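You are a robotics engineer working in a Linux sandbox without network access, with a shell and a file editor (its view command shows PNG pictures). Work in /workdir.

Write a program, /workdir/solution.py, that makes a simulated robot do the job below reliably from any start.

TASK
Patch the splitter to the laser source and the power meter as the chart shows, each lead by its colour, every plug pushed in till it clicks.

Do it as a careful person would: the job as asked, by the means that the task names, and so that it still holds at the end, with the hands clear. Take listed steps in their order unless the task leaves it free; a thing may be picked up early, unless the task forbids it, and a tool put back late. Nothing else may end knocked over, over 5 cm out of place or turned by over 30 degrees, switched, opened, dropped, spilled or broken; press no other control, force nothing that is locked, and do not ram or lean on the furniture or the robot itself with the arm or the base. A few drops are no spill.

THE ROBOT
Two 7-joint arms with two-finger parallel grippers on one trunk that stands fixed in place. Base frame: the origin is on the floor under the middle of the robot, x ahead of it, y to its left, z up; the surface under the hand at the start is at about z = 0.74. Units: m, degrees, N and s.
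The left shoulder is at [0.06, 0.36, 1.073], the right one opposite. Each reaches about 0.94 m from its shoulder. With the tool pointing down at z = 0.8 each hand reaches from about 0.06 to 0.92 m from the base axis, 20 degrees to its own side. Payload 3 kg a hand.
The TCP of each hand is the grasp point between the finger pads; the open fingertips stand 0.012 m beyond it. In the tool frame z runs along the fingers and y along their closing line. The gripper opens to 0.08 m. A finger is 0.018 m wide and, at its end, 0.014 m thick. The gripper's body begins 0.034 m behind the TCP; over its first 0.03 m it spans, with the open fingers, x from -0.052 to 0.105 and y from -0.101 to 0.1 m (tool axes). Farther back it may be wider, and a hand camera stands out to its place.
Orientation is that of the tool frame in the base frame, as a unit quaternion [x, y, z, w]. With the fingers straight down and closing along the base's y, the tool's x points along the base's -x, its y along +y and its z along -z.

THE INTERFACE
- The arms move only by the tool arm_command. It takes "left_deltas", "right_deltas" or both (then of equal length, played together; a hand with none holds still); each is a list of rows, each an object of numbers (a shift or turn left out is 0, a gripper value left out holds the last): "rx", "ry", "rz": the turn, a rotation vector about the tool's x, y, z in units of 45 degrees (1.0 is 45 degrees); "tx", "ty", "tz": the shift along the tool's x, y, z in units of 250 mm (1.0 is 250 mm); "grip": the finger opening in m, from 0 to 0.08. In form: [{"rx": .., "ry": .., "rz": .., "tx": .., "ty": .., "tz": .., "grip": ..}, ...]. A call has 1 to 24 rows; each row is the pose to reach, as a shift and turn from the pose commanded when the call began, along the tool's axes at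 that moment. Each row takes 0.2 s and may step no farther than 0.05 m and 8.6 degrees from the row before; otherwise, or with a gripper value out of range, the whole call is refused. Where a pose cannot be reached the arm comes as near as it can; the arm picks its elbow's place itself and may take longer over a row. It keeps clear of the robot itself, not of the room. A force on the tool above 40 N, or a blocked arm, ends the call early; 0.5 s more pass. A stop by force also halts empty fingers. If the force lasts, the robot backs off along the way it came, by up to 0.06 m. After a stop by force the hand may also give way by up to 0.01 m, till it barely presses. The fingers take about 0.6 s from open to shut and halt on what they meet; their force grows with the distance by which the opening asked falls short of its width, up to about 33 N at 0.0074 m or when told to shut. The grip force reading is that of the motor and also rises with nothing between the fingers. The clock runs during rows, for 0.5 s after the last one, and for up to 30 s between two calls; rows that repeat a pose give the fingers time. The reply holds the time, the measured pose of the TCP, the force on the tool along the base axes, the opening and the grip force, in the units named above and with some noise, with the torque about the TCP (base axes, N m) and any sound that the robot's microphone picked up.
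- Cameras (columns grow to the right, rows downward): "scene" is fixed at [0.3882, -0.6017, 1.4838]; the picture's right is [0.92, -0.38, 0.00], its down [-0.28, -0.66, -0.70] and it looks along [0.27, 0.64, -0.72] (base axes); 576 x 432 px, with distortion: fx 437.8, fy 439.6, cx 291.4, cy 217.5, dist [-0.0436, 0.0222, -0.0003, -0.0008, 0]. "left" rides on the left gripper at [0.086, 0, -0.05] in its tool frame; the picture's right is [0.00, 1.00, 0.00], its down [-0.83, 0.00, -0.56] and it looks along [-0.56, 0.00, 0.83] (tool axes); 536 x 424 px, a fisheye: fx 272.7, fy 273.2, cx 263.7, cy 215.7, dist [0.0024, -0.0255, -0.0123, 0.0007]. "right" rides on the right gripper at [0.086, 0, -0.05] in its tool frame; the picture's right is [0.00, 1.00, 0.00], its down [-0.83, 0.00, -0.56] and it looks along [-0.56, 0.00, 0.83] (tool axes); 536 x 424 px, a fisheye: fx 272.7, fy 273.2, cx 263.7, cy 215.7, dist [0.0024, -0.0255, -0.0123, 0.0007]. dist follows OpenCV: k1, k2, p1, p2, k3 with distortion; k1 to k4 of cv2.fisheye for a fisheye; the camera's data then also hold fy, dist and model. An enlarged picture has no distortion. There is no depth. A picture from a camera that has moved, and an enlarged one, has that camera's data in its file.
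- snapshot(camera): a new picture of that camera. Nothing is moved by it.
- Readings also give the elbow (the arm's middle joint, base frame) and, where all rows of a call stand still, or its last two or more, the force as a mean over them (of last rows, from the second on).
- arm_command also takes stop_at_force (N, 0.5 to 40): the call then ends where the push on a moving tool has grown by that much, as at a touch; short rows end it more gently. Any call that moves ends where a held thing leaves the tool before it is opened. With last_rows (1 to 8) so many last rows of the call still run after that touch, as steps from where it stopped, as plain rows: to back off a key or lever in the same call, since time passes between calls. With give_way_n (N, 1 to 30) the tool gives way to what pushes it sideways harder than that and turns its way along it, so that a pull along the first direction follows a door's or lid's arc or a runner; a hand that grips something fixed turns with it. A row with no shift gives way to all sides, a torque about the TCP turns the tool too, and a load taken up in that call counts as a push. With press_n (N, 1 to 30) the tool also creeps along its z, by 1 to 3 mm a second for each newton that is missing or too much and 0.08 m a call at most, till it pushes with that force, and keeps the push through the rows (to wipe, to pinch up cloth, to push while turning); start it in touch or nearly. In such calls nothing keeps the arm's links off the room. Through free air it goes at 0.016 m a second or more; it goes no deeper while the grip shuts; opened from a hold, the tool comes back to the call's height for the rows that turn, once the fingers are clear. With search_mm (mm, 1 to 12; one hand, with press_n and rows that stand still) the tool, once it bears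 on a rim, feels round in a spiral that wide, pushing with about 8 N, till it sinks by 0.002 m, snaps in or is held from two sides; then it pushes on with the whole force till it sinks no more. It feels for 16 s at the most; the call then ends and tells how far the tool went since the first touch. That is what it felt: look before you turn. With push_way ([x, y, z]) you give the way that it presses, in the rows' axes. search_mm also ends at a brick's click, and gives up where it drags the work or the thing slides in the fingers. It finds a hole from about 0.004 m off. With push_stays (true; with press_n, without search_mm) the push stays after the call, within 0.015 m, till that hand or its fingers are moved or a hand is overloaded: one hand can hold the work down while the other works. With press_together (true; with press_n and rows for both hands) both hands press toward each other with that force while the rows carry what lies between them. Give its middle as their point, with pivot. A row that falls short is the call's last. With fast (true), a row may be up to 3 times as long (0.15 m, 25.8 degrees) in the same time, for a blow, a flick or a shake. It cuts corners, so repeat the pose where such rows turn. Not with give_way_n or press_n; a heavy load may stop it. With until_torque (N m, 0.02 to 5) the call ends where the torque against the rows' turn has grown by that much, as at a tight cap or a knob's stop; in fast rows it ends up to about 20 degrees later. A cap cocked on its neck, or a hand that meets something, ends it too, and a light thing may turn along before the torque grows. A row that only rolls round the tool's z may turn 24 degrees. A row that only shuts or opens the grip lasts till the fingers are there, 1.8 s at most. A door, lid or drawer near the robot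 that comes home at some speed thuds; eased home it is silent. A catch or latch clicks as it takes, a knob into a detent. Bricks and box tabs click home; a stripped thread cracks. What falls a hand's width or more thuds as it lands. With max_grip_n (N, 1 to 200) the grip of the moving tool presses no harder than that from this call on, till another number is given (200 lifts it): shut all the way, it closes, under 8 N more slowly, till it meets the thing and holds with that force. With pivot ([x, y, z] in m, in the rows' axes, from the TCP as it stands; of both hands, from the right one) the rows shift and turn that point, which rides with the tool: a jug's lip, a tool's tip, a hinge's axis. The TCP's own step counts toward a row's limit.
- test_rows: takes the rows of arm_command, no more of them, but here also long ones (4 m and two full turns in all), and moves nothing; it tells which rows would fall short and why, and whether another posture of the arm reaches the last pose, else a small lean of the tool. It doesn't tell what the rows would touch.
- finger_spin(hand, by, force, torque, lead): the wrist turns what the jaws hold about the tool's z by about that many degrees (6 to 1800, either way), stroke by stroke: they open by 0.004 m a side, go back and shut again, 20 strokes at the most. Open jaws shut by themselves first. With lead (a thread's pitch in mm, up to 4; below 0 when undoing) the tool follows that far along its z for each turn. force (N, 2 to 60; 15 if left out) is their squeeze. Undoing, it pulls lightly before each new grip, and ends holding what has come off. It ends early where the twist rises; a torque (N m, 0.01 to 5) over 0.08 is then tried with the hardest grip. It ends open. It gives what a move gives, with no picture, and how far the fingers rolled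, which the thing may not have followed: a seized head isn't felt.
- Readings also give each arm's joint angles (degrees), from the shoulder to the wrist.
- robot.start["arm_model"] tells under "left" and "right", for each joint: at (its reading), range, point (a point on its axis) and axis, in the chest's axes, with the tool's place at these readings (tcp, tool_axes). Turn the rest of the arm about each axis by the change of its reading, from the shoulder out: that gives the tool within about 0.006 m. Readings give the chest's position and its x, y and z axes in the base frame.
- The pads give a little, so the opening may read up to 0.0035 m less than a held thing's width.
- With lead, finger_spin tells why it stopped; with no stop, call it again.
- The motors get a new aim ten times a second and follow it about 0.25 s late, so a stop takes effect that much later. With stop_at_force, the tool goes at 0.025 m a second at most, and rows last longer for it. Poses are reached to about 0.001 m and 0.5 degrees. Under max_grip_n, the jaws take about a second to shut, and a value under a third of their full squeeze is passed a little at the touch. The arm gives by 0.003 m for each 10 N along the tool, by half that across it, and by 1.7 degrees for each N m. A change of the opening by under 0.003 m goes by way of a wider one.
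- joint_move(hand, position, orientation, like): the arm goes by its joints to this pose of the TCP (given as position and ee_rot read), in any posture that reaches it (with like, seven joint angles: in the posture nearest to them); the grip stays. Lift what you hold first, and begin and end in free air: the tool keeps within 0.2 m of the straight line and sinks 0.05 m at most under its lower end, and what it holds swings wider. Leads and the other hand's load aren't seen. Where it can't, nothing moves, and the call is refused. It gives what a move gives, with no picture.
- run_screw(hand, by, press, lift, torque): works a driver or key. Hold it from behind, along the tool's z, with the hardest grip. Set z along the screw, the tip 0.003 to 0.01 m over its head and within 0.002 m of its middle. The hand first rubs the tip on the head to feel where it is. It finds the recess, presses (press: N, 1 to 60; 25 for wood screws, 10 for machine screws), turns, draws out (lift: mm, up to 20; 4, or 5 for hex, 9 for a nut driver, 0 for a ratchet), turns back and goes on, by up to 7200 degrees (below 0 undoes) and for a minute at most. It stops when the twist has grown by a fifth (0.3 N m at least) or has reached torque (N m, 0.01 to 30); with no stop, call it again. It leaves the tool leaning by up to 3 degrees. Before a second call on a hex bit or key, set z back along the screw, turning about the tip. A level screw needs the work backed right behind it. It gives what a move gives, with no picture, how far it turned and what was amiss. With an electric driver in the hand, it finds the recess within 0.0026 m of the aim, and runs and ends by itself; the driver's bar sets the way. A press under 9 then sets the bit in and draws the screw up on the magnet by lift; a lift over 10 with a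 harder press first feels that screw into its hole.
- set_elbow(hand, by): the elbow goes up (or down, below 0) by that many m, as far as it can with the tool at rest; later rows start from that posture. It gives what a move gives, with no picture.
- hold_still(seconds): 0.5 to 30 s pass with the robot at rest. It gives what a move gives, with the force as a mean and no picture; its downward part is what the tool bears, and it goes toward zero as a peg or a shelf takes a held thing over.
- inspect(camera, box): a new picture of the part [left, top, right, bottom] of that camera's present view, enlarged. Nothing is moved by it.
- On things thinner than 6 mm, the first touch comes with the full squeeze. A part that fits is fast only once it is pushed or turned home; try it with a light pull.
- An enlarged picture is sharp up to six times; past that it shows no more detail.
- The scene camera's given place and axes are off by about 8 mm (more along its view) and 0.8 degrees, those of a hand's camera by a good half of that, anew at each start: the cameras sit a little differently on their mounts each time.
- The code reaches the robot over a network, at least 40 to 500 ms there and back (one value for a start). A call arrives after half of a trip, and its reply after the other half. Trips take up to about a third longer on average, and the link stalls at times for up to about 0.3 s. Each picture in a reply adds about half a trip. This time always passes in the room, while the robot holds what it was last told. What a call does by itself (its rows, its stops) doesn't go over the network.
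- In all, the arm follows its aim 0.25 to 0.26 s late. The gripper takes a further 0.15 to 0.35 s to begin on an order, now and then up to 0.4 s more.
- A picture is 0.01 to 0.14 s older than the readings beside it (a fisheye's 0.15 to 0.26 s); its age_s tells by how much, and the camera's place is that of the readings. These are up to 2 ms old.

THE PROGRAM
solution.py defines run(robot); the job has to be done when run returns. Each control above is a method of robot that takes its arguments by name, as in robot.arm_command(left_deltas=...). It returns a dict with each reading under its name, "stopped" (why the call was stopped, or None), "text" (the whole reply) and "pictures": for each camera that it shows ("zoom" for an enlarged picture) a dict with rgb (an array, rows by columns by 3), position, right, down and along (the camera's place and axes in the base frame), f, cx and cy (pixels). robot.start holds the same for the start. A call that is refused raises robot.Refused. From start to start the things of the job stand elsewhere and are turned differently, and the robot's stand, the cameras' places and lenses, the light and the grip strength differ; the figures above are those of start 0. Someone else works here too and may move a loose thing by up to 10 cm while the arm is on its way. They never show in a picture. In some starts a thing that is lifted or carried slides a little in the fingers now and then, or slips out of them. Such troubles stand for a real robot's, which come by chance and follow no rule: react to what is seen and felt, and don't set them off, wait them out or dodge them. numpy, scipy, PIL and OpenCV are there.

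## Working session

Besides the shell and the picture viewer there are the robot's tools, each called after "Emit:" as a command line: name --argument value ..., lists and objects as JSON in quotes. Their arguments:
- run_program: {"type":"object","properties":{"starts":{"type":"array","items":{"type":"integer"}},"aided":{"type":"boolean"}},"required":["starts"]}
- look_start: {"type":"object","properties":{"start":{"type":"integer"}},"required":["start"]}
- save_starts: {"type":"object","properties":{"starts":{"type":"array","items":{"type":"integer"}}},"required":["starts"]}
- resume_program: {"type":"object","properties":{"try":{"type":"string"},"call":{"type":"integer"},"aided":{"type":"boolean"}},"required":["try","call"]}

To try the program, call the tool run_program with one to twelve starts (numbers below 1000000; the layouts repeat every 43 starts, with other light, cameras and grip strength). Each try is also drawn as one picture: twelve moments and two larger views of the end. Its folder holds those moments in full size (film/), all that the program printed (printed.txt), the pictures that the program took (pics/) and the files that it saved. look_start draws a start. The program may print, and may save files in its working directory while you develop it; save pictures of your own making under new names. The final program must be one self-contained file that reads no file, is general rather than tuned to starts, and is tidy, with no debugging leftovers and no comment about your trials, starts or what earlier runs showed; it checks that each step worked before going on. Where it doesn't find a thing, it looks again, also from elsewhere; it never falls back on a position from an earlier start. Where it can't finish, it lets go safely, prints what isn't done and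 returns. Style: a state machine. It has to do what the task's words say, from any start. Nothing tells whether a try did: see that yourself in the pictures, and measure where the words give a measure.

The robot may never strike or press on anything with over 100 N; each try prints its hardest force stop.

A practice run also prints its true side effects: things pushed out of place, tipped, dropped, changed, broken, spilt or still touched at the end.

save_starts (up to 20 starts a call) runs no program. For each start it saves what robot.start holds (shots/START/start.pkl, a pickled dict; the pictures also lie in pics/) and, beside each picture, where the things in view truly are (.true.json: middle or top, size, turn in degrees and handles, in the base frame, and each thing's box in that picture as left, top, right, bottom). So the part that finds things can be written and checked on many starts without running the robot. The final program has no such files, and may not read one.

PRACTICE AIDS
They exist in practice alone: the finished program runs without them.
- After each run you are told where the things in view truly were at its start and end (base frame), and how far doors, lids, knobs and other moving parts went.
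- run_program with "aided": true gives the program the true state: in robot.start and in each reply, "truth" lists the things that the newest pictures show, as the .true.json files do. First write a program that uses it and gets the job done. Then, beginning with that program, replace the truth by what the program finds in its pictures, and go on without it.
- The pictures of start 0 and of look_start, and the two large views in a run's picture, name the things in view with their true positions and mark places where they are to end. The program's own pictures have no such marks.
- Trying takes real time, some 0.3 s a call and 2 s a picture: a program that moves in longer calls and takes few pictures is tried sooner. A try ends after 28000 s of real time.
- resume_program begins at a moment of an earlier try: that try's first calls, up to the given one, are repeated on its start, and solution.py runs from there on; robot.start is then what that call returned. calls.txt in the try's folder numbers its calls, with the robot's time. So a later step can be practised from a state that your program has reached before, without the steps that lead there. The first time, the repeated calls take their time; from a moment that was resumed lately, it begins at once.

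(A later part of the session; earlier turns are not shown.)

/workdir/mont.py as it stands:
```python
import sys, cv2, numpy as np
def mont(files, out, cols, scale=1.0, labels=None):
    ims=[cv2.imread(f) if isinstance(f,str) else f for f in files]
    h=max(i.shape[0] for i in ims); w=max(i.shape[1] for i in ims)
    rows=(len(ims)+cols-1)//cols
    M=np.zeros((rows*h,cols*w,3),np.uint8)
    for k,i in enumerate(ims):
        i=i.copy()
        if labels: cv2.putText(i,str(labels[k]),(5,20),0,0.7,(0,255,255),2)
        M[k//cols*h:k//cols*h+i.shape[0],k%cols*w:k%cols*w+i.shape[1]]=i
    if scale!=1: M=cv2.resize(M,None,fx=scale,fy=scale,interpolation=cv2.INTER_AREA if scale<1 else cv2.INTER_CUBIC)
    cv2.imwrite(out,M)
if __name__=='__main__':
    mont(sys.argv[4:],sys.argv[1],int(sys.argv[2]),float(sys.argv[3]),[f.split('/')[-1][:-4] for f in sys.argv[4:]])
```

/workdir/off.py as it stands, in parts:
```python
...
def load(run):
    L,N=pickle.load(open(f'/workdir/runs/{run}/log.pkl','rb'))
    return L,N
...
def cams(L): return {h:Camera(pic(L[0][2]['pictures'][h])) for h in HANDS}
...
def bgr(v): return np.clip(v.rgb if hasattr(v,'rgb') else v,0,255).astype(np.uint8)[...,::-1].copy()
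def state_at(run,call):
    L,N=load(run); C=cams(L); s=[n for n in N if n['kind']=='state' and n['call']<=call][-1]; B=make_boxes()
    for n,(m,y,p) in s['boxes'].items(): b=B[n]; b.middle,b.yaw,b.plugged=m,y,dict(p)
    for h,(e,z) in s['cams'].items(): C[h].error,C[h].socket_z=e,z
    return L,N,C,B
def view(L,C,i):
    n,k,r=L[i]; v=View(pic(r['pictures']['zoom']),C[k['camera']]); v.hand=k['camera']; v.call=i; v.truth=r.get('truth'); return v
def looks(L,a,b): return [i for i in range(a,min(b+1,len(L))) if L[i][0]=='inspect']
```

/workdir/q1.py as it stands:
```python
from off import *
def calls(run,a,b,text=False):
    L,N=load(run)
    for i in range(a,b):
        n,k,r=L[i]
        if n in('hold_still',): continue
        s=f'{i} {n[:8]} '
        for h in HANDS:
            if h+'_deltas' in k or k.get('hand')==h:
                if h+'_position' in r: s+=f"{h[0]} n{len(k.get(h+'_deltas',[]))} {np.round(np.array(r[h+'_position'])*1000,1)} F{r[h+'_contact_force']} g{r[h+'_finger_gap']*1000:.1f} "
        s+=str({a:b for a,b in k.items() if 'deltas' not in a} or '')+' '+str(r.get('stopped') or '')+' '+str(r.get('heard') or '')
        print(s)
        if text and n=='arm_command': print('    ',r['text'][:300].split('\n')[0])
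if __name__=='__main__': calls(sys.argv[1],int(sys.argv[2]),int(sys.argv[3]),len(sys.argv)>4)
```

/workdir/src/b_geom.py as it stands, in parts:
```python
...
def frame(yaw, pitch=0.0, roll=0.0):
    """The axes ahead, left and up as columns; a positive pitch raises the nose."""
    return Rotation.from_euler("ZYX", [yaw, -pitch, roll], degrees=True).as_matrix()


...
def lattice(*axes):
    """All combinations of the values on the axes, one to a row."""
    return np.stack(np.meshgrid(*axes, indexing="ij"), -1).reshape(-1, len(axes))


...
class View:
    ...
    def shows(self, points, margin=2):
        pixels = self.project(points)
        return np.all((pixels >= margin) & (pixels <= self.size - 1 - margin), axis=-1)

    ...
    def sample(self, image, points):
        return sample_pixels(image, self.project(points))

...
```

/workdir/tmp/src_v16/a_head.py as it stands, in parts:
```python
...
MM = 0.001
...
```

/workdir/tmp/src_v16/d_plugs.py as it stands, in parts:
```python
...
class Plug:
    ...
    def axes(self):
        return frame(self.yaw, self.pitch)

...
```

```bash
cd /workdir && python rep.py 017_start57 017_start59 017_start60 017_start62 017_start63 | cut -c1-230
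```

```text
017_start57 !!read_chart@34: the chart can't be read !!read_chart@68: the chart can't be read !!read_chart@102: the chart can't be read 
[143] 13p red(713,-108,-24)->D rr s-3 y-24 t20 c0.1 gap8.3 @157 CAR | aim -4.5,0.1,0.8 REL@177 d10 F-8,0,-1 
[188] 14p red(739,-60,34)->4 rr s-3 y24 t20 c0.4 gap8.0 @202 CAR | aim -3.4,-0.0,0.4 REL@229 d9 F-7,-1,2 
[240] 11p blue(630,-146,32)->1 ll s1 y32 t20 c0.3 gap8.6 @258 CAR | aim -3.3,0.5,0.6 REL@279 d13 F-1,-0,0 
[290] 9p blue(669,-186,-49)->A rr s-3 y-49 t20 c0.2 gap7.9 @303 CAR | aim -5.3,0.2,0.6 REL@324 d11 F-7,-1,-1 
[335] 8p yellow(676,199,23)->IN ll s-3 y23 t20 c0.1 gap8.2 @348 CAR | aim -3.5,0.6,0.7 REL@372 d11 F-7,0,1 
[383] 7p yellow(652,249,22)->OUT ll s-3 y22 t20 c0.1 gap8.3 @396 CAR !!carry@403: the source is not seen where it was 
[418] 8p yellow(663,255,-2)->OUT ll s-3 y-2 t20 c0.0 gap7.8 @431 CAR | aim -5.0,0.6,0.8 REL@452 d11 F-1,1,-1 
[463] 6p green(741,-298,12)->3 rr s-7 y22 t20 c0.6 gap7.7 @476 CAR | aim -5.5,-0.6,0.3 REL@494 d12 F-0,2,-1 
[505] 5p !!pick@521: the fingers missed the orange lead 
[529] 6p green(749,-343,-59)->C rr s-88 y-41 t0 c6.5 gap1.5 @542 LAY 
[551] 5p green(687,-297,-56)->C rr s-3 y-56 t20 c0.2 gap8.2 @564 CAR | aim -4.5,0.3,0.2 REL@585 d14 F-1,1,-0 
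[596] 4p orange(674,55,-21)->B lr s-15 y-41 t20 c3.8 gap7.9 @613 LAY 
[627] 5p orange(562,44,-17)->B rr s-3 y-17 t20 c0.1 gap8.0 @640 CAR | aim -4.0,0.0,0.1 REL@658 d12 F-1,1,0 
[669] 3p orange(651,132,73)->2 ll s1 y73 t20 c0.5 gap8.1 @682 CAR | aim -2.8,-0.4,-0.4 REL@709 d12 F-7,2,1 
[714] 3p 
[738] 2p !!choose@738: no plug for the empty sockets is seen where a hand can take it 
[745] 2p !!choose@745: no plug for the empty sockets is seen where a hand can take it 
[752] 1p !!choose@752: no plug for the empty sockets is seen where a hand can take it 
[759] 2p !!choose@759: no plug for the empty sockets is seen where a hand can take it 
[766] 2p !!choose@766: no plug for the empty sockets is seen where a hand can take it 
[773] 1p red(679,16,99)->D rr s-88 y54 t0 c6.5 gap1.6 @786 LAY 
[795] 10p !!pick@801: the red plug is no longer where it was 
[808] 10p !!pick@814: the red plug is no longer where it was 
[821] 11p !!pick@827: the red plug is no longer where it was 
[834] 12p !!pick@840: the red plug is no longer where it was 
017_start59 
[40] 14p orange(731,45,-3)->B rr s-3 y-3 t20 c0.0 gap8.6 @56 CAR | aim -4.6,0.2,0.7 REL@77 d11 F-7,-2,-0 
[88] 13p orange(725,79,67)->2 ll s-88 y48 t0 c6.5 gap2.6 @102 LAY 
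[111] 13p orange(669,26,62)->2 ll s-3 y62 t20 c0.2 gap8.8 @125 CAR | aim -4.8,-0.3,0.4 REL@146 d11 F-6,4,1 
[157] 12p red(732,-94,33)->D rr s-3 y23 t20 c0.4 gap8.4 @170 CAR !!measure_held@183: no red plug is seen between the fingers !!align@183: no red plug is seen between the fingers 
[198] 12p red(701,-47,31)->4 rr s-11 y31 t20 c1.9 gap7.9 @211 CAR | aim -5.2,-0.4,-0.2 REL@231 d10 F-7,-0,2 
[242] 10p red(697,-346,-15)->D rr s-3 y-15 t20 c0.1 gap7.0 @255 LAY 
[269] 10p green(622,-337,-23)->3 rr s-3 y-23 t20 c0.1 gap8.4 @282 CAR | aim -5.1,0.5,0.2 REL@302 d10 F-6,-1,0 
[313] 8p green(600,-387,-67)->C rr s-3 y-67 t20 c0.3 gap8.4 @326 CAR | aim -5.6,-0.3,-0.1 REL@347 d12 F-6,-0,1 
[358] 8p yellow(666,167,-30)->IN ll s-3 y-30 t20 c0.1 gap8.7 @371 CAR | aim -4.7,-0.2,0.7 REL@391 d10 F-8,2,1 
[402] 6p yellow(701,213,9)->OUT ll s-3 y9 t20 c0.0 gap8.5 @415 CAR !!carry@422: the source is not seen where it was 
[436] 6p yellow(613,207,38)->OUT ll s-3 y38 t20 c0.2 gap8.7 @449 CAR !!carry@456: the source is not seen where it was 
[470] 4p yellow(639,196,3)->OUT ll s-3 y3 t20 c0.0 gap8.6 @483 CAR !!carry@490: the source is not seen where it was 
[504] 5p yellow(667,196,3)->OUT ll s-3 y3 t20 c0.0 gap8.4 @517 CAR !!carry@524: the source is not seen where it was 
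[538] 6p yellow(621,208,34)->OUT ll s1 y34 t20 c0.3 gap8.5 @551 CAR | aim -5.8,-0.0,0.4 REL@572 d11 F-7,2,2 
[583] 4p red(639,-218,162)->D rr s10 y-18 t20 c3.5 gap10.8 @596 LAY !!lay_down@602: the right hand was stopped on its way !!lay_down@607: the right hand was stopped on its way !!lay_down@611: the right hand was stopped on its way 
017_start60 
[40] 15p red(697,-133,33)->D rr s-3 y33 t20 c0.1 gap8.4 @54 CAR | aim -5.3,0.2,-0.0 REL@72 d12 F-2,-1,1 
[83] 13p red(668,-87,59)->4 rr s-3 y59 t20 c0.2 gap8.5 @97 CAR | aim -5.0,-0.0,0.7 REL@115 d12 F0,-2,0 
[126] 12p orange(654,-5,-17)->B rr s-3 y-17 t20 c0.1 gap8.2 @140 CAR | aim -5.9,0.0,0.6 REL@158 d12 F1,1,-1 
[169] 9p orange(668,13,76)->2 rr s-3 y76 t20 c0.3 gap8.6 @182 CAR | aim -5.0,0.3,0.2 REL@203 d10 F-7,-3,2 
[214] 8p yellow(644,140,18)->IN ll s-3 y18 t20 c0.1 gap8.1 @227 CAR | aim -3.7,0.2,0.3 REL@251 d8 F-7,1,2 
[262] 7p yellow(632,196,35)->OUT ll s-3 y35 t20 c0.1 gap8.5 @275 CAR | aim -5.1,-0.5,0.8 REL@296 d10 F-6,1,0 
[307] 5p green(713,-418,21)->C rr s-3 y21 t20 c0.1 gap8.4 @320 CAR | aim -5.1,-0.1,0.5 REL@340 d9 F-7,0,1 
[351] 5p green(691,-366,16)->3 rr s-68 y6 t0 c6.2 gap1.5 @364 LAY 
[373] 5p green(623,-365,17)->3 rr s-98 y21 t0 c6.4 gap1.8 @386 LAY 
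[395] 5p green(557,-376,13)->3 rr s-48 y14 t0 c6.2 gap1.8 @408 LAY 
[417] 5p green(480,-355,43)->3 rr s-3 y43 t20 c0.2 gap8.5 @430 CAR | aim -5.6,0.2,0.1 REL@450 d9 F-7,-1,1 
[462] 4p !!pick@475: the fingers missed the blue lead 
[483] 3p blue(693,-281,61)->A rr s-118 y-56 t0 c14.8 gap2.3 @497 LAY 
[506] 3p blue(696,-319,20)->1 rr s1 y20 t20 c4.5 gap8.4 @521 CAR !!measure_held@531: no blue plug is seen between the fingers !!align@531: no blue plug is seen between the fingers 
[545] 2p blue(567,100,48)->1 ll s10 y48 t20 c3.3 gap8.8 @558 LAY 
[572] 2p blue(630,90,17)->1 ll s-3 y17 t20 c0.1 gap8.3 @585 CAR | aim -5.1,-0.2,0.0 REL@609 d10 F-8,2,2 
[620] 1p blue(645,-320,-82)->A rr s1 y-62 t20 c1.5 gap8.1 @634 CAR !!measure_held@637: no blue plug is seen between the fingers !!carry@637: no blue plug is seen between the fingers 
[652] 4p blue(604,-242,-6)->A rr s-19 y-6 t20 c10.1 gap8.2 @666 CAR !!measure_held@669: no blue plug is seen between the fingers !!carry@669: no blue plug is seen between the fingers 
[684] 2p !!pick@698: the fingers missed the blue lead 
[706] 2p blue(533,67,34)->A rr s-3 y34 t20 c11.6 gap8.4 @721 LAY 
[736] 3p blue(490,104,23)->A rr s-19 y23 t20 c1.9 gap8.1 @749 CAR | aim -4.6,0.0,-0.1 REL@769 d10 F-7,2,1 
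[774] 3p 
[804] 2p green(473,-27,-157)->3 rr s-3 y23 t20 c3.2 gap8.2 @819 LAY 
[834] 2p !!pick@846: the fingers missed the green lead 
[855] 2p green(500,-58,-84)->3 rr s-3 y-84 t20 c0.3 gap8.0 @872 CAR !!lay_down@906: no place to lay the plug is in reach 
017_start62 
[40] 12p blue(632,-274,11)->A rr s-3 y11 t20 c0.0 gap8.3 @54 CAR | aim -6.1,-0.2,0.6 REL@75 d12 F-7,-2,-1 
[86] 10p blue(621,-219,9)->1 rr s-3 y9 t20 c0.0 gap8.6 @100 CAR | aim -5.1,-0.0,0.6 REL@120 d10 F-7,-2,0 
[131] 8p red(748,-76,11)->D rr s-3 y11 t20 c0.0 gap8.3 @145 CAR | aim -4.6,0.4,0.1 REL@165 d11 F-6,-2,0 
[176] 8p orange(682,43,-2)->B rr s-3 y-2 t20 c0.0 gap8.5 @191 CAR !!measure_held@204: no orange plug is seen between the fingers !!align@204: no orange plug is seen between the fingers 
[219] 8p orange(654,-48,79)->2 rr s18 y79 t20 c4.0 gap8.2 @232 LAY 
[247] 8p orange(606,-49,36)->2 rr s-3 y36 t20 c0.1 gap8.2 @260 CAR | aim -4.8,-0.3,0.2 REL@281 d11 F-6,0,1 
[292] 7p yellow(658,137,-17)->IN ll s-3 y-17 t20 c0.1 gap8.1 @305 CAR | aim -5.5,-0.2,0.4 REL@326 d11 F-6,2,1 
[337] 6p yellow(681,190,24)->OUT ll s-3 y24 t20 c0.1 gap8.4 @350 CAR | aim -4.9,0.2,0.2 REL@371 d11 F-7,-0,1 
[382] 5p orange(650,-399,-61)->B rr s18 y-61 t20 c3.8 gap8.5 @395 LAY 
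[409] 5p orange(558,-165,-15)->B rr s-3 y-15 t20 c0.1 gap8.1 @422 CAR | aim -4.3,-0.1,-0.1 REL@446 d12 F-8,-2,1 
[457] 3p red(728,-56,71)->4 rr s-88 y51 t0 c6.5 gap2.0 @470 LAY 
[479] 3p red(678,-112,64)->4 rr s-7 y64 t20 c0.5 gap7.9 @492 CAR | aim -3.6,-0.2,0.7 REL@516 d12 F-7,-2,-2 
[527] 2p green(695,-260,-12)->3 rr s-3 y-12 t20 c8.1 gap8.4 @541 CAR | aim -4.7,0.5,-0.0 REL@562 d11 F-7,-3,2 
[573] 11p !!choose@573: no plug for the empty sockets is seen where a hand can take it 
[580] 16p !!choose@580: no plug for the empty sockets is seen where a hand can take it 
[587] 2p green(685,-387,-56)->C rr s-148 y-13 t0 c6.7 gap2.0 @600 LAY 
[609] 4p green(650,-346,-33)->C rr s-7 y-33 t20 c0.3 gap8.0 @622 CAR | aim -5.4,0.2,-0.2 REL@643 d12 F-5,-5,2 
[648] 4p 
[678] 3p orange(620,-212,49)->2 rr s-15 y49 t20 c1.4 gap8.0 @691 CAR | aim -4.6,-0.1,0.7 REL@712 d12 F-5,-4,1 
[723] 2p blue(613,-425,44)->A rr s-11 y54 t20 c3.4 gap8.1 @736 CAR !!measure_held@739: no blue plug is seen between the fingers !!carry@739: no blue plug is seen between the fingers 
[754] 2p !!pick@768: the fingers missed the blue lead 
[776] 2p blue(483,-435,25)->A rr s-3 y25 t20 c2.9 gap8.4 @789 CAR | aim -5.6,0.1,-0.1 REL@813 d12 F-6,-2,1 
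[824] 1p blue(554,-339,101)->1 rr s1 y91 t20 c5.9 gap8.4 @839 CAR !!measure_held@849: no blue plug is seen between the fingers !!align@849: no blue plug is seen between the fingers 
[865] 3p blue(532,-179,7)->1 rr s1 y17 t20 c0.9 gap8.5 @879 CAR !!measure_held@882: no blue plug is seen between the fingers !!carry@882: no blue plug is seen between the fingers 
[898] 3p 
017_start63 
[40] 13p blue(719,-91,3)->1 ll s-3 y3 t20 c0.0 gap8.4 @54 CAR | aim -2.8,-0.1,-0.0 REL@84 d10 F-7,2,1 
[95] 12p blue(723,-146,-53)->A rr s-7 y-43 t20 c0.7 gap7.8 @109 CAR | aim -4.4,-0.3,0.1 REL@133 d11 F-6,3,1 
[144] 11p red(741,7,-3)->D rr s-3 y-3 t20 c0.0 gap7.8 @158 CAR | aim -3.7,0.1,0.6 REL@181 d11 F-5,1,0 
[192] 9p green(707,-276,-16)->3 rl s-3 y-16 t20 c0.1 gap8.1 @209 LAY 
[224] 9p green(653,-277,-58)->C rr s-7 y-58 t20 c0.4 gap7.5 @238 CAR | aim -5.1,-0.1,0.9 REL@259 d13 F-8,0,2 
[270] 8p green(573,8,41)->3 ll s-3 y41 t20 c0.4 gap8.1 @283 CAR | aim -5.0,0.2,-0.3 REL@304 d10 F-5,3,3 
[315] 7p yellow(643,310,-3)->IN ll s-15 y-3 t20 c1.2 gap7.7 @328 CAR | aim -4.3,-0.1,0.7 REL@348 d9 F-7,0,1 
[359] 6p yellow(652,366,40)->OUT ll s-3 y40 t20 c0.2 gap8.1 @372 CAR | aim -3.6,0.2,0.9 REL@395 d10 F-8,-2,-2 
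[406] 5p orange(669,102,-7)->B lr s-48 y-5 t0 c6.1 gap1.5 @423 LAY 
[432] 5p orange(587,107,-6)->B rr s-3 y-6 t20 c0.0 gap8.3 @445 CAR | aim -4.7,0.4,0.3 REL@467 d11 F-7,0,2 
[478] 2p orange(675,156,62)->2 ll s-3 y62 t20 c0.2 gap8.2 @491 CAR | aim -2.9,-0.2,-0.1 REL@515 d12 F-2,0,0 
[526] 1p red(764,64,47)->4 ll s-68 y37 t0 c6.3 gap1.4 @539 LAY 
[548] 1p red(694,27,43)->4 ll s-48 y43 t0 c6.3 gap1.4 @561 LAY 
[570] 9p !!pick@579: the right hand was stopped on its way 
[587] 9p !!pick@593: the red plug is no longer where it was 
[601] 7p !!pick@607: the red plug is no longer where it was 
[614] 7p !!pick@623: the left hand was stopped on its way 
[631] 6p red(587,94,-20)->4 ll s1 y-20 t20 c9.3 gap7.7 @646 CAR !!measure_held@649: no red plug is seen between the fingers !!carry@649: no red plug is seen between the fingers !!lay_down@652: the left hand was stopped on its way 
[660] 8p !!pick@666: the red plug is no longer where it was 
[673] 7p unconfirmed['A', 'D', 'C', 'B'] 
```

```bash
cd /workdir && cat > q13.py <<'E'
"""montage of the views at troubles of a kind"""
from off import *
key=sys.argv[1]; ims=[]; labs=[]
for run in sys.argv[2:]:
    L,N=load(run); C=cams(L)
    for n in N:
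        if n['kind']=='trouble' and key in n['text'] and (n['name']=='measure_held' or 'between' not in key):
            i=max(j for j in range(n['call']+1) if L[j][0]=='inspect')
            im=bgr(view(L,C,i)); ims.append(cv2.resize(im,(250,270))); labs.append(f"{run[9:]}@{i}")
mont(ims,'tmp/q13.png',6,1.0,labs); print(len(ims))
E
python q13.py between $(ls runs | grep -E '^017_')
```

```text
20
```

View /workdir/tmp/q13.png

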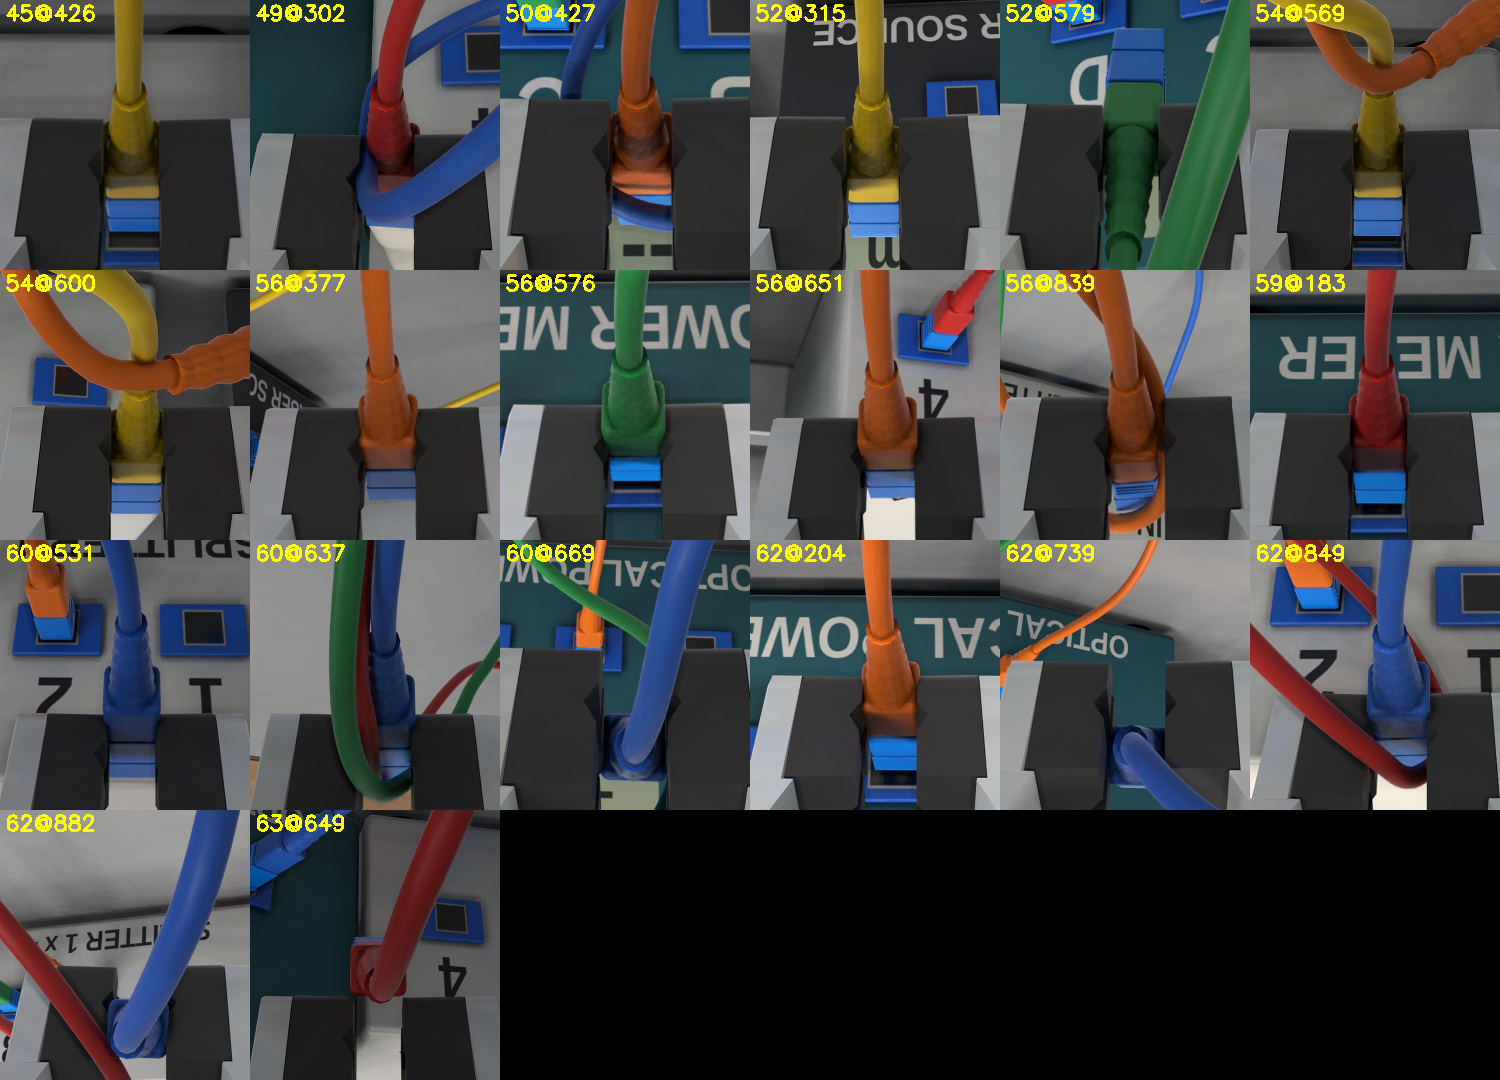

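```bash
cd /workdir && python q1.py 017_start63 552 568 | cut -c1-170; python q1.py 017_start57 784 792 | cut -c1-170;  python q1.py 017_start62 560 570 | cut -c1-170; cat > q10.py <<'E'
from off import *
ims=[];labs=[]
for a in sys.argv[2:]:
    if '_' in a: run=a; L,N=load(run); C=cams(L); continue
    i=int(a)
    while L[i][0]!='inspect': i+=1
    im=bgr(view(L,C,i)); s=480/max(im.shape[:2]); ims.append(cv2.resize(im,None,fx=s,fy=s,interpolation=cv2.INTER_AREA)); labs.append(f'{run[9:]}@{i}')
mont(ims,'tmp/q10.png',int(sys.argv[1]),1.0,labs)
E
python q10.py 3 017_start63 552 567 568 017_start57 778 792 794
```

```text
552 arm_comm l n7 [701.2  30.5 879.7] F[0.6, 0.0, 0.5] g18.2 r n7 [ 549.9 -418.8  988.8] F[0.4, -0.6, 0.2] g18.1   
554 inspect {'camera': 'left', 'box': [194, 103, 340, 249]}  
555 inspect {'camera': 'left', 'box': [110, 0, 434, 249]}  
556 test_row   
557 arm_comm l n4 [660.   -6.5 867.6] F[-0.2, -0.7, -0.4] g18.2   
558 arm_comm l n11 [658.   -5.8 769. ] F[-0.4, 0.5, 0.0] g18.2 {'stop_at_force': 8}  
559 arm_comm l n8 [658.9  -6.2 755.9] F[0.7, 0.4, -0.4] g18.2 {'stop_at_force': 3}  
560 arm_comm l n6 [658.9  -6.4 752.3] F[-0.9, 0.6, -0.6] g18.2 {'stop_at_force': 3}  
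561 arm_comm l n1 [658.9  -6.4 752.3] F[1.1, 0.7, 0.4] g1.4   
562 arm_comm l n10 [591.3 -33.8 755.6] F[3.3, -0.4, 1.0] g1.4 {'stop_at_force': 6} stopped in row 10 (left hand): the force on the tool changed by as much as was asked; t
563 arm_comm l n1 [592.  -33.4 756.7] F[6.1, -0.7, 1.4] g16.6   
564 arm_comm l n8 [598.2 -31.3 875. ] F[24.4, -4.4, -13.3] g15.9   
565 arm_comm l n8 [584.7 180.9 990.1] F[-0.1, 0.5, 0.6] g18.5 r n8 [ 587.9 -258.   989.5] F[-0.2, -0.4, 0.4] g18.1   
567 inspect {'camera': 'left', 'box': [56, 32, 301, 282]}  
784 arm_comm r n8 [680.  -67.3 755.4] F[0.5, -0.7, 0.0] g18.2 {'stop_at_force': 3}  
785 arm_comm r n5 [681.6 -69.1 752.9] F[0.3, 0.5, -0.8] g18.2 {'stop_at_force': 3}  
786 arm_comm r n1 [681.5 -69.1 752.8] F[-0.2, 0.4, 0.3] g1.6   
787 arm_comm r n10 [ 629.  -129.6  755.6] F[0.1, 0.0, 0.4] g1.6 {'stop_at_force': 6}  
788 arm_comm r n1 [ 629.  -129.7  755.5] F[-0.4, 0.8, -0.4] g17.3   
789 arm_comm r n8 [ 629.  -128.8  878.8] F[2.6, 0.8, -2.3] g17.2   
790 arm_comm l n8 [486.2 181.8 989.7] F[-0.3, 0.5, 0.0] g18.1 r n8 [ 483.6 -258.4  989.4] F[0.3, -0.8, 0.3] g17.6   
560 arm_comm r n2 [ 769.3 -104.5  792.1] F[-7.4, -2.6, 1.0] g8.4   
561 arm_comm r n2 [ 772.3 -104.4  792.2] F[-7.6, -3.0, 1.1] g8.4   
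562 arm_comm r n2 [ 773.7 -104.4  792. ] F[-6.8, -3.0, 1.5] g8.4   snap
563 arm_comm r n1 [ 773.7 -104.5  792. ] F[-0.4, 1.0, 0.6] g18.7   
564 arm_comm r n6 [ 742.6 -104.3  873.1] F[-0.6, -1.3, -1.8] g18.8   
565 arm_comm r n4 [ 722.4 -109.3  884.4] F[-0.3, -1.3, -0.7] g18.3   
567 inspect {'camera': 'right', 'box': [215, 208, 311, 280]}  
568 arm_comm l n8 [585.8 180.1 989.5] F[-0.2, 0.4, -0.1] g18.2 r n8 [ 586.5 -260.5  990. ] F[0.5, 0.5, -0.7] g18.4   pop
```

View /workdir/tmp/q10.png

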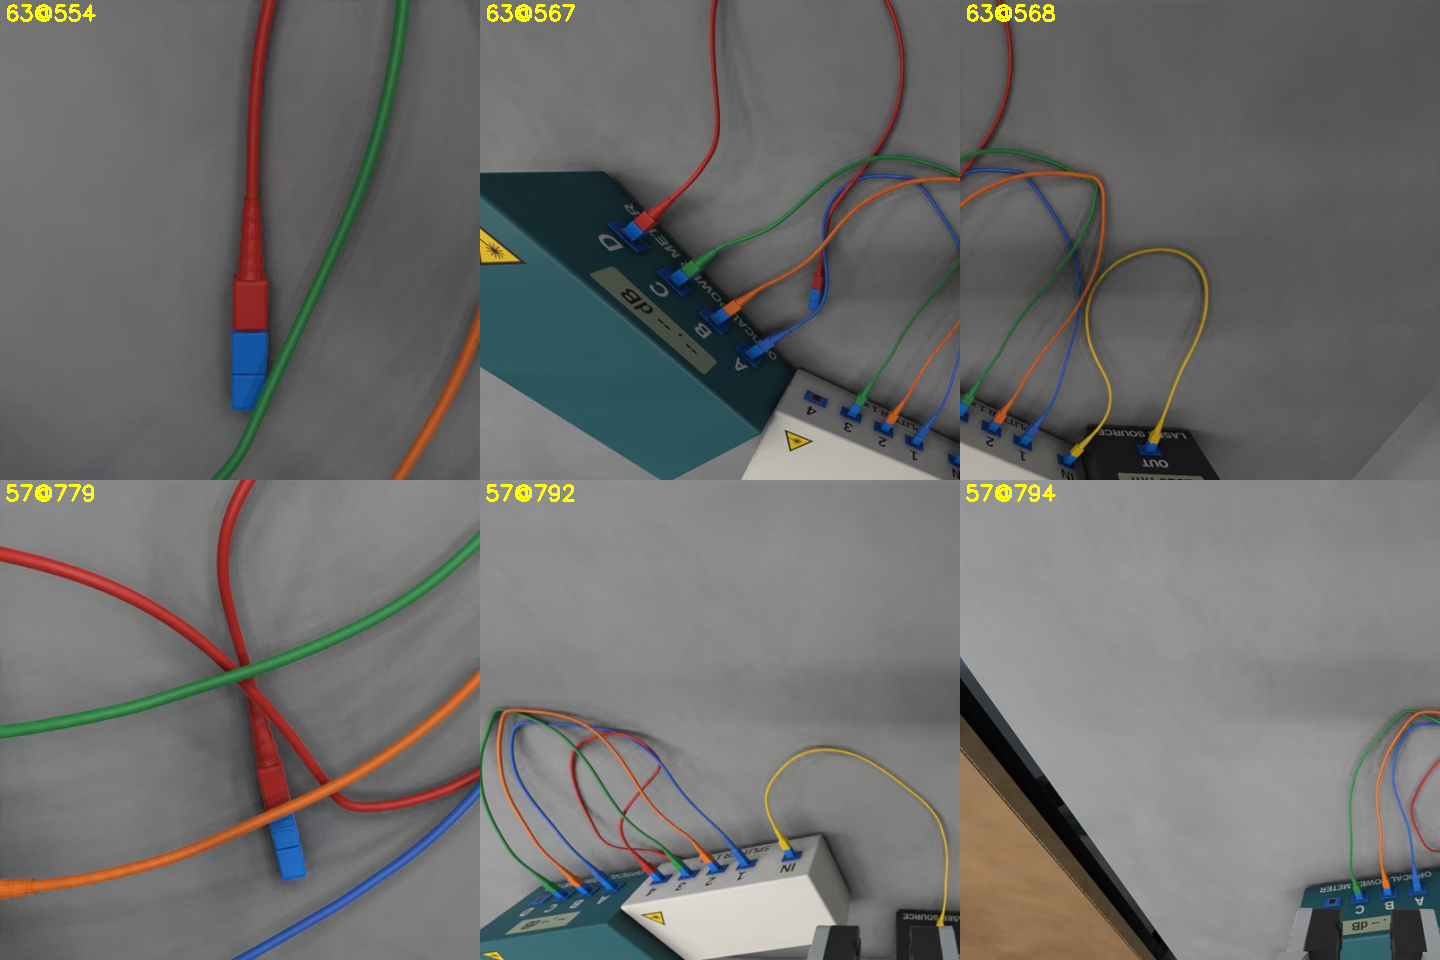

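```bash
cd /workdir && cat > top.py <<'E'
"""top.py run [calls...]: top-down mosaics of the surveys"""
from off import *
def topdown(L,C,calls,X=(0.25,0.86),Y=(-0.6,0.45),res=0.002,z=0.743):
    xs=np.arange(X[1],X[0],-res); ys=np.arange(Y[1],Y[0],-res)
    P=lattice(xs,ys,[z]).reshape(len(xs),len(ys),3); out=np.zeros((len(xs),len(ys),3),np.float32); best=np.full(P.shape[:2],9.0)
    for i in calls:
        v=view(L,C,i); d=np.linalg.norm((P-v.position)[...,:2],axis=-1); ok=v.shows(P)&(d<best)&(((P-v.position)@v.axes[:,2])>0)
        im=v.sample(cv2.GaussianBlur(v.rgb,(0,0),1),P); ok&=im.max(-1)>0; out[ok]=im[ok]; best[ok]=d[ok]
    im=bgr(out)
    for x in np.arange(0.3,0.85,0.1): cv2.line(im,(0,int((X[1]-x)/res)),(8,int((X[1]-x)/res)),(255,255,255))
    for y in np.arange(-0.6,0.5,0.1): cv2.line(im,(int((Y[1]-y)/res),im.shape[0]-(16 if abs(y)<1e-6 else 8)),(int((Y[1]-y)/res),im.shape[0]),(255,255,255))
    return im
def surveys(run):
    L,N=load(run); out=[]
    st=[n for n in N if n['kind']=='state']
    for a,b in zip(st,st[1:]):
        if a['name']=='survey':
            c=looks(L,a['call']+1,b['call'])
            if c: out.append(c)
    return out
if __name__=='__main__':
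    ims=[];labs=[];jobs=[]
    for a in sys.argv[1:]:
        if '_' in a: jobs.append([a])
        else: jobs[-1].append(int(a))
    for run,*want in jobs:
        S=surveys(run); L,N,C,B=state_at(run,S[0][0])
        if want: S=[next(c for c in S if c[-1]>=w) for w in want]
        for c in S[:12]: ims.append(topdown(L,C,c)); labs.append(f'{run[9:]}@{c[-1]}')
    mont(ims,'tmp/top.png',3,1.0,labs)
E
python top.py 017_start55; python rep.py 017_start55 | cut -c1-100; python -c "import mujoco" 
```

```text
017_start55 
[40] 13p red(678,-176,-8)->D rr s-3 y-8 t20 c0.0 gap8.0 @54 CAR | aim -4.9,-0.6,0.2 REL@75 d11 F-7,1
[86] 11p red(689,-122,53)->4 rr s-3 y43 t20 c0.5 gap8.1 @100 CAR | aim -5.1,-0.5,0.4 REL@120 d9 F-6,
[131] 10p orange(674,31,-9)->B rr s-3 y-9 t20 c0.0 gap8.3 @146 CAR | aim -5.9,-0.0,0.6 REL@164 d12 F
[175] 8p orange(677,40,81)->2 rr s-78 y67 t0 c6.5 gap1.0 @188 LAY 
[197] 9p orange(628,-17,75)->2 rr s-3 y75 t20 c0.3 gap8.0 @210 CAR | aim -5.3,0.0,0.2 REL@231 d12 F-
[242] 8p yellow(681,194,-21)->IN ll s-3 y-21 t20 c0.1 gap7.9 @255 CAR | aim -3.8,0.0,0.4 REL@278 d10
[289] 6p yellow(705,244,29)->OUT ll s-3 y29 t20 c0.1 gap8.3 @302 CAR | aim -4.6,-0.1,-0.2 REL@325 d1
[336] 5p blue(733,-270,8)->1 rr s-7 y-2 t20 c1.1 gap8.0 @349 CAR | aim -3.9,0.2,0.9 REL@372 d10 F-7,
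[383] 3p green(684,-449,-18)->C rr s-3 y-18 t20 c0.1 gap8.1 @396 CAR | aim -3.7,0.3,0.3 REL@417 d12 
[428] 2p green(693,-363,-40)->3 rr s-158 y7 t0 c6.7 gap1.8 @441 LAY 
[450] 2p blue(715,-323,-27)->A rr s-3 y-27 t20 c2.8 gap7.9 @463 CAR | aim -5.5,0.6,0.3 REL@484 d9 F-
[495] 1p green(634,-280,-0)->3 rr s-15 y-0 t20 c1.5 gap7.6 @508 CAR | aim -5.4,0.5,0.2 REL@528 d10 F
[533] 1p 
```

View /workdir/tmp/top.png

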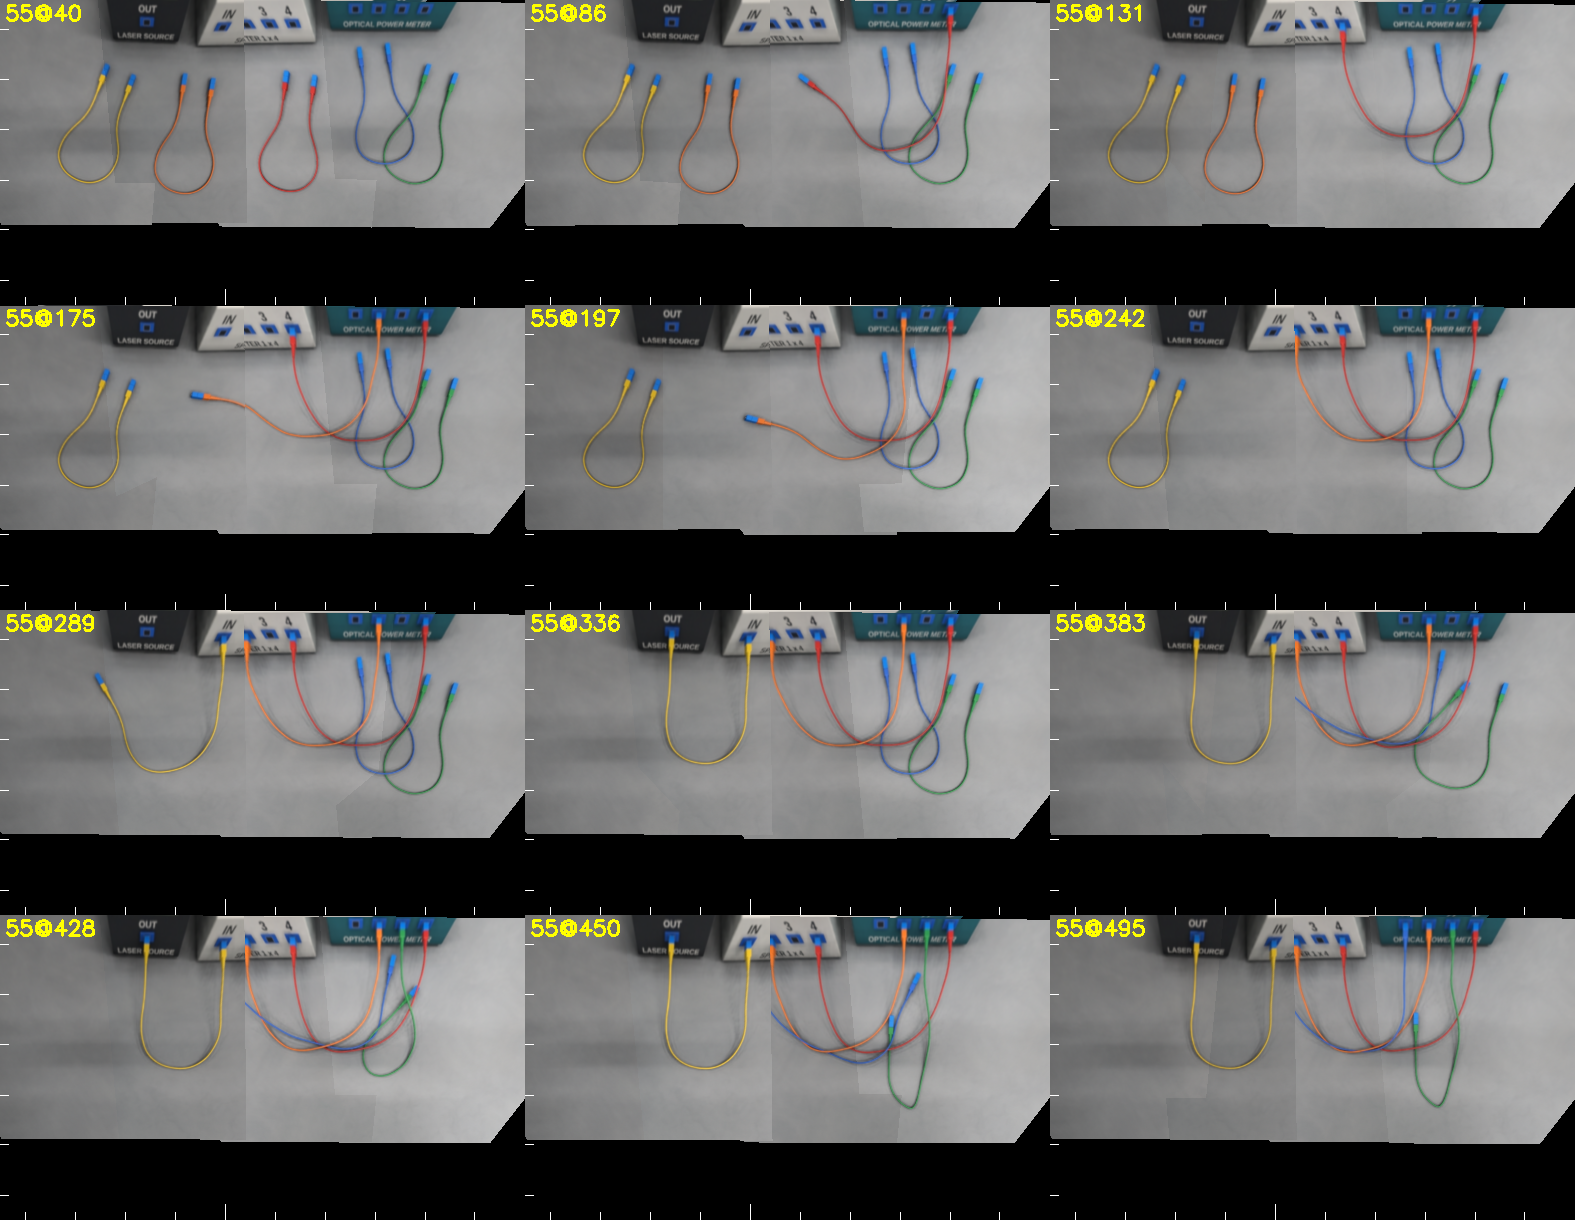

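```bash
cd /workdir && cat > q14.py <<'E'
from top import *
ims=[];labs=[]
for run,c in (('017_start57',792),('017_start59',436),('017_start54',803)):
    S=surveys(run); L,N,C,B=state_at(run,S[0][0]); cs=next(x for x in S if x[-1]>=c)
    ims.append(topdown(L,C,cs,X=(0.15,0.86))); labs.append(run[9:])
for s in (49,52,56,60,62,63):
    run=f'017_start{s}'; S=surveys(run); L,N,C,B=state_at(run,S[0][0]); ims.append(topdown(L,C,S[0],X=(0.15,0.86))); labs.append(s)
mont(ims,'tmp/top.png',3,1.0,labs)
E
python q14.py; python - <<'E'
import pickle
L,N=pickle.load(open('/workdir/runs/017_start57/log.pkl','rb'))
print({t['name'] for l in L for t in l[2].get('truth') or []})
E
```

```text
{'power meter', 'test splitter', 'red plug', 'green test lead', 'laser source', 'orange test lead', 'orange plug', 'blue test lead', 'red test lead', 'yellow test lead', 'green plug', 'blue plug', 'yellow plug'}
```

View /workdir/tmp/top.png

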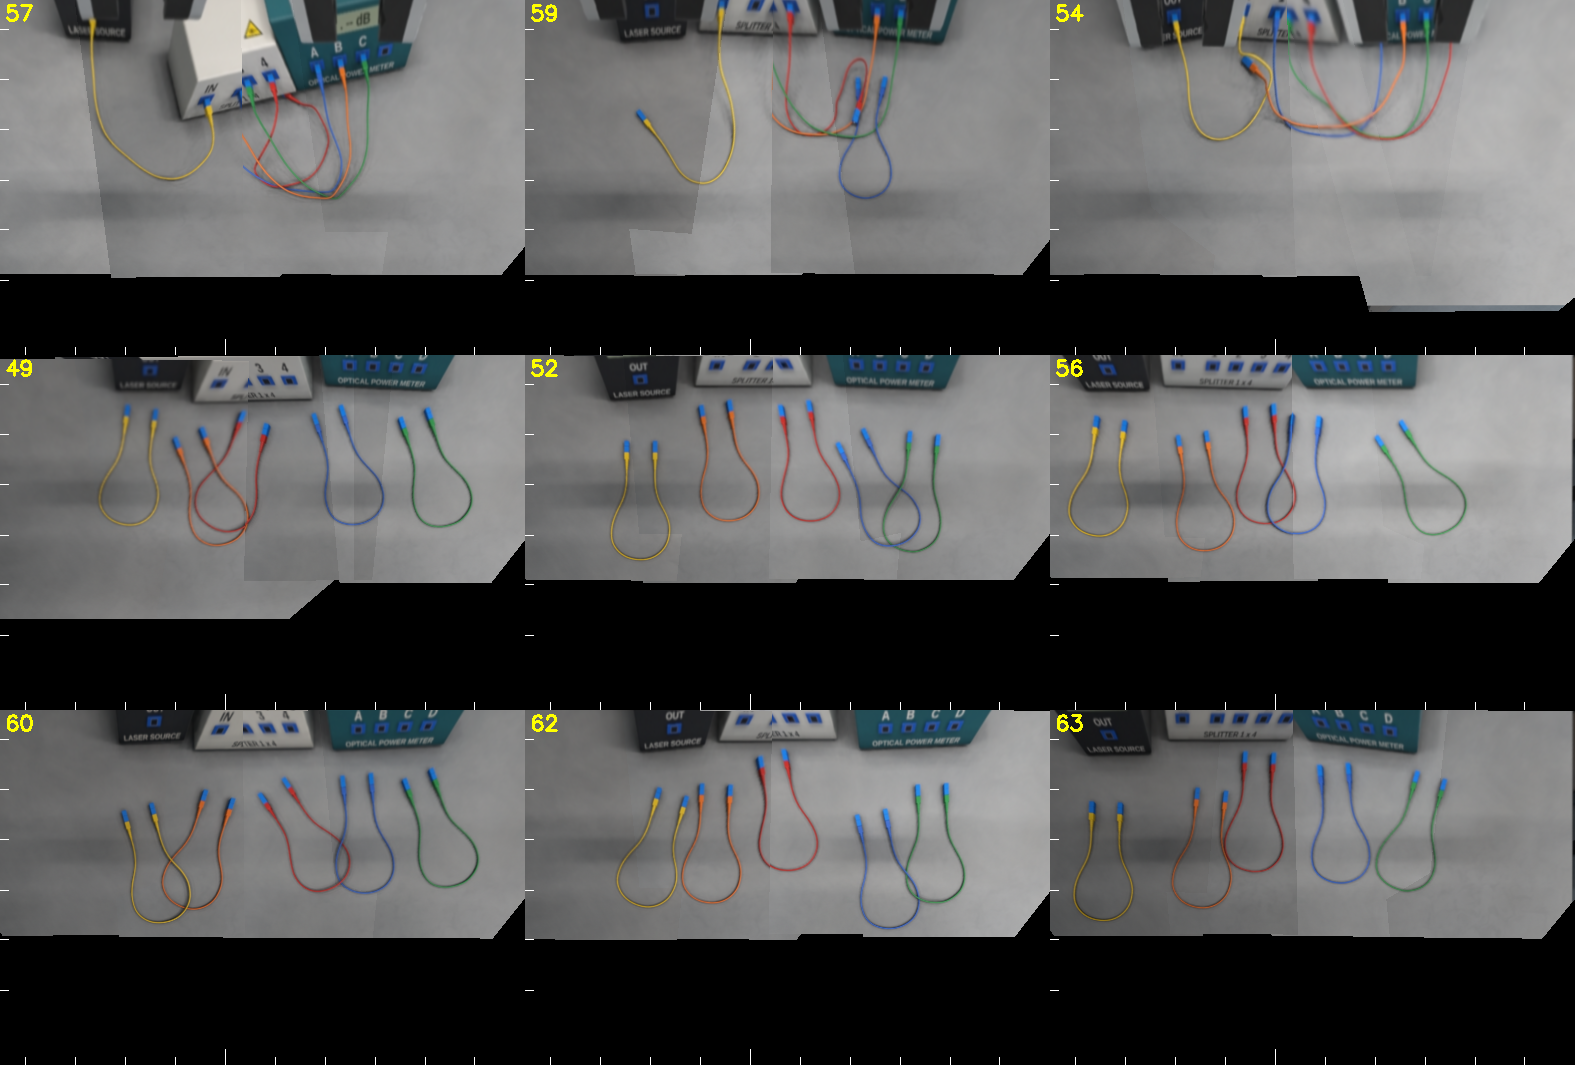

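```bash
cd /workdir && cat > q15.py <<'E'
"""close views of the plug before given picks (call numbers of the task notes), and the survey before"""
from top import *
ims=[];labs=[]
for a in sys.argv[1:]:
    if '_' in a: run=a; S=surveys(run); L,N,C,B=state_at(run,S[0][0]); continue
    n=next(n for n in N if n['kind']=='task' and n['call']==int(a)); p=n['plug']
    s=[m for m in N if m['kind']=='state' and m['name']=='pick' and m['call']<n['call']][-1]
    v=view(L,C,looks(L,s['call']+1,n['call'])[0])
    g=lattice(np.arange(45,-55,-0.4),np.arange(25,-25,-0.4),[0]); P=p['centre']+g*MM@frame(p['yaw']).T
    im=bgr(v.sample(v.rgb,P).reshape(250,125,3))
    cs=[c for c in S if c[-1]<n['call']][-1]; c=p['centre']
    t=topdown(L,C,cs,X=(0.36,0.86),Y=(c[1]-0.25,c[1]+0.25))[:250,:250]
    tr=[t_ for t_ in v.truth or [] if t_['name']==p['colour']+' plug' and np.linalg.norm(np.array(t_['centre'])-c)<0.02]
    ims.append(np.hstack([im,t])); labs.append(f"{run[9:]}@{a} gap{n['gap']*1000:.1f} {tr[0]['foot_top_z'] if tr else ''}")
mont(ims,'tmp/q15.png',4,1.0,labs)
E
python q15.py 017_start49 479 507 565 647 017_start52 606 661 017_start54 440 468 866 017_start56 682 713 740 780 808 017_start59 255 596
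```

```text
(no output)
```

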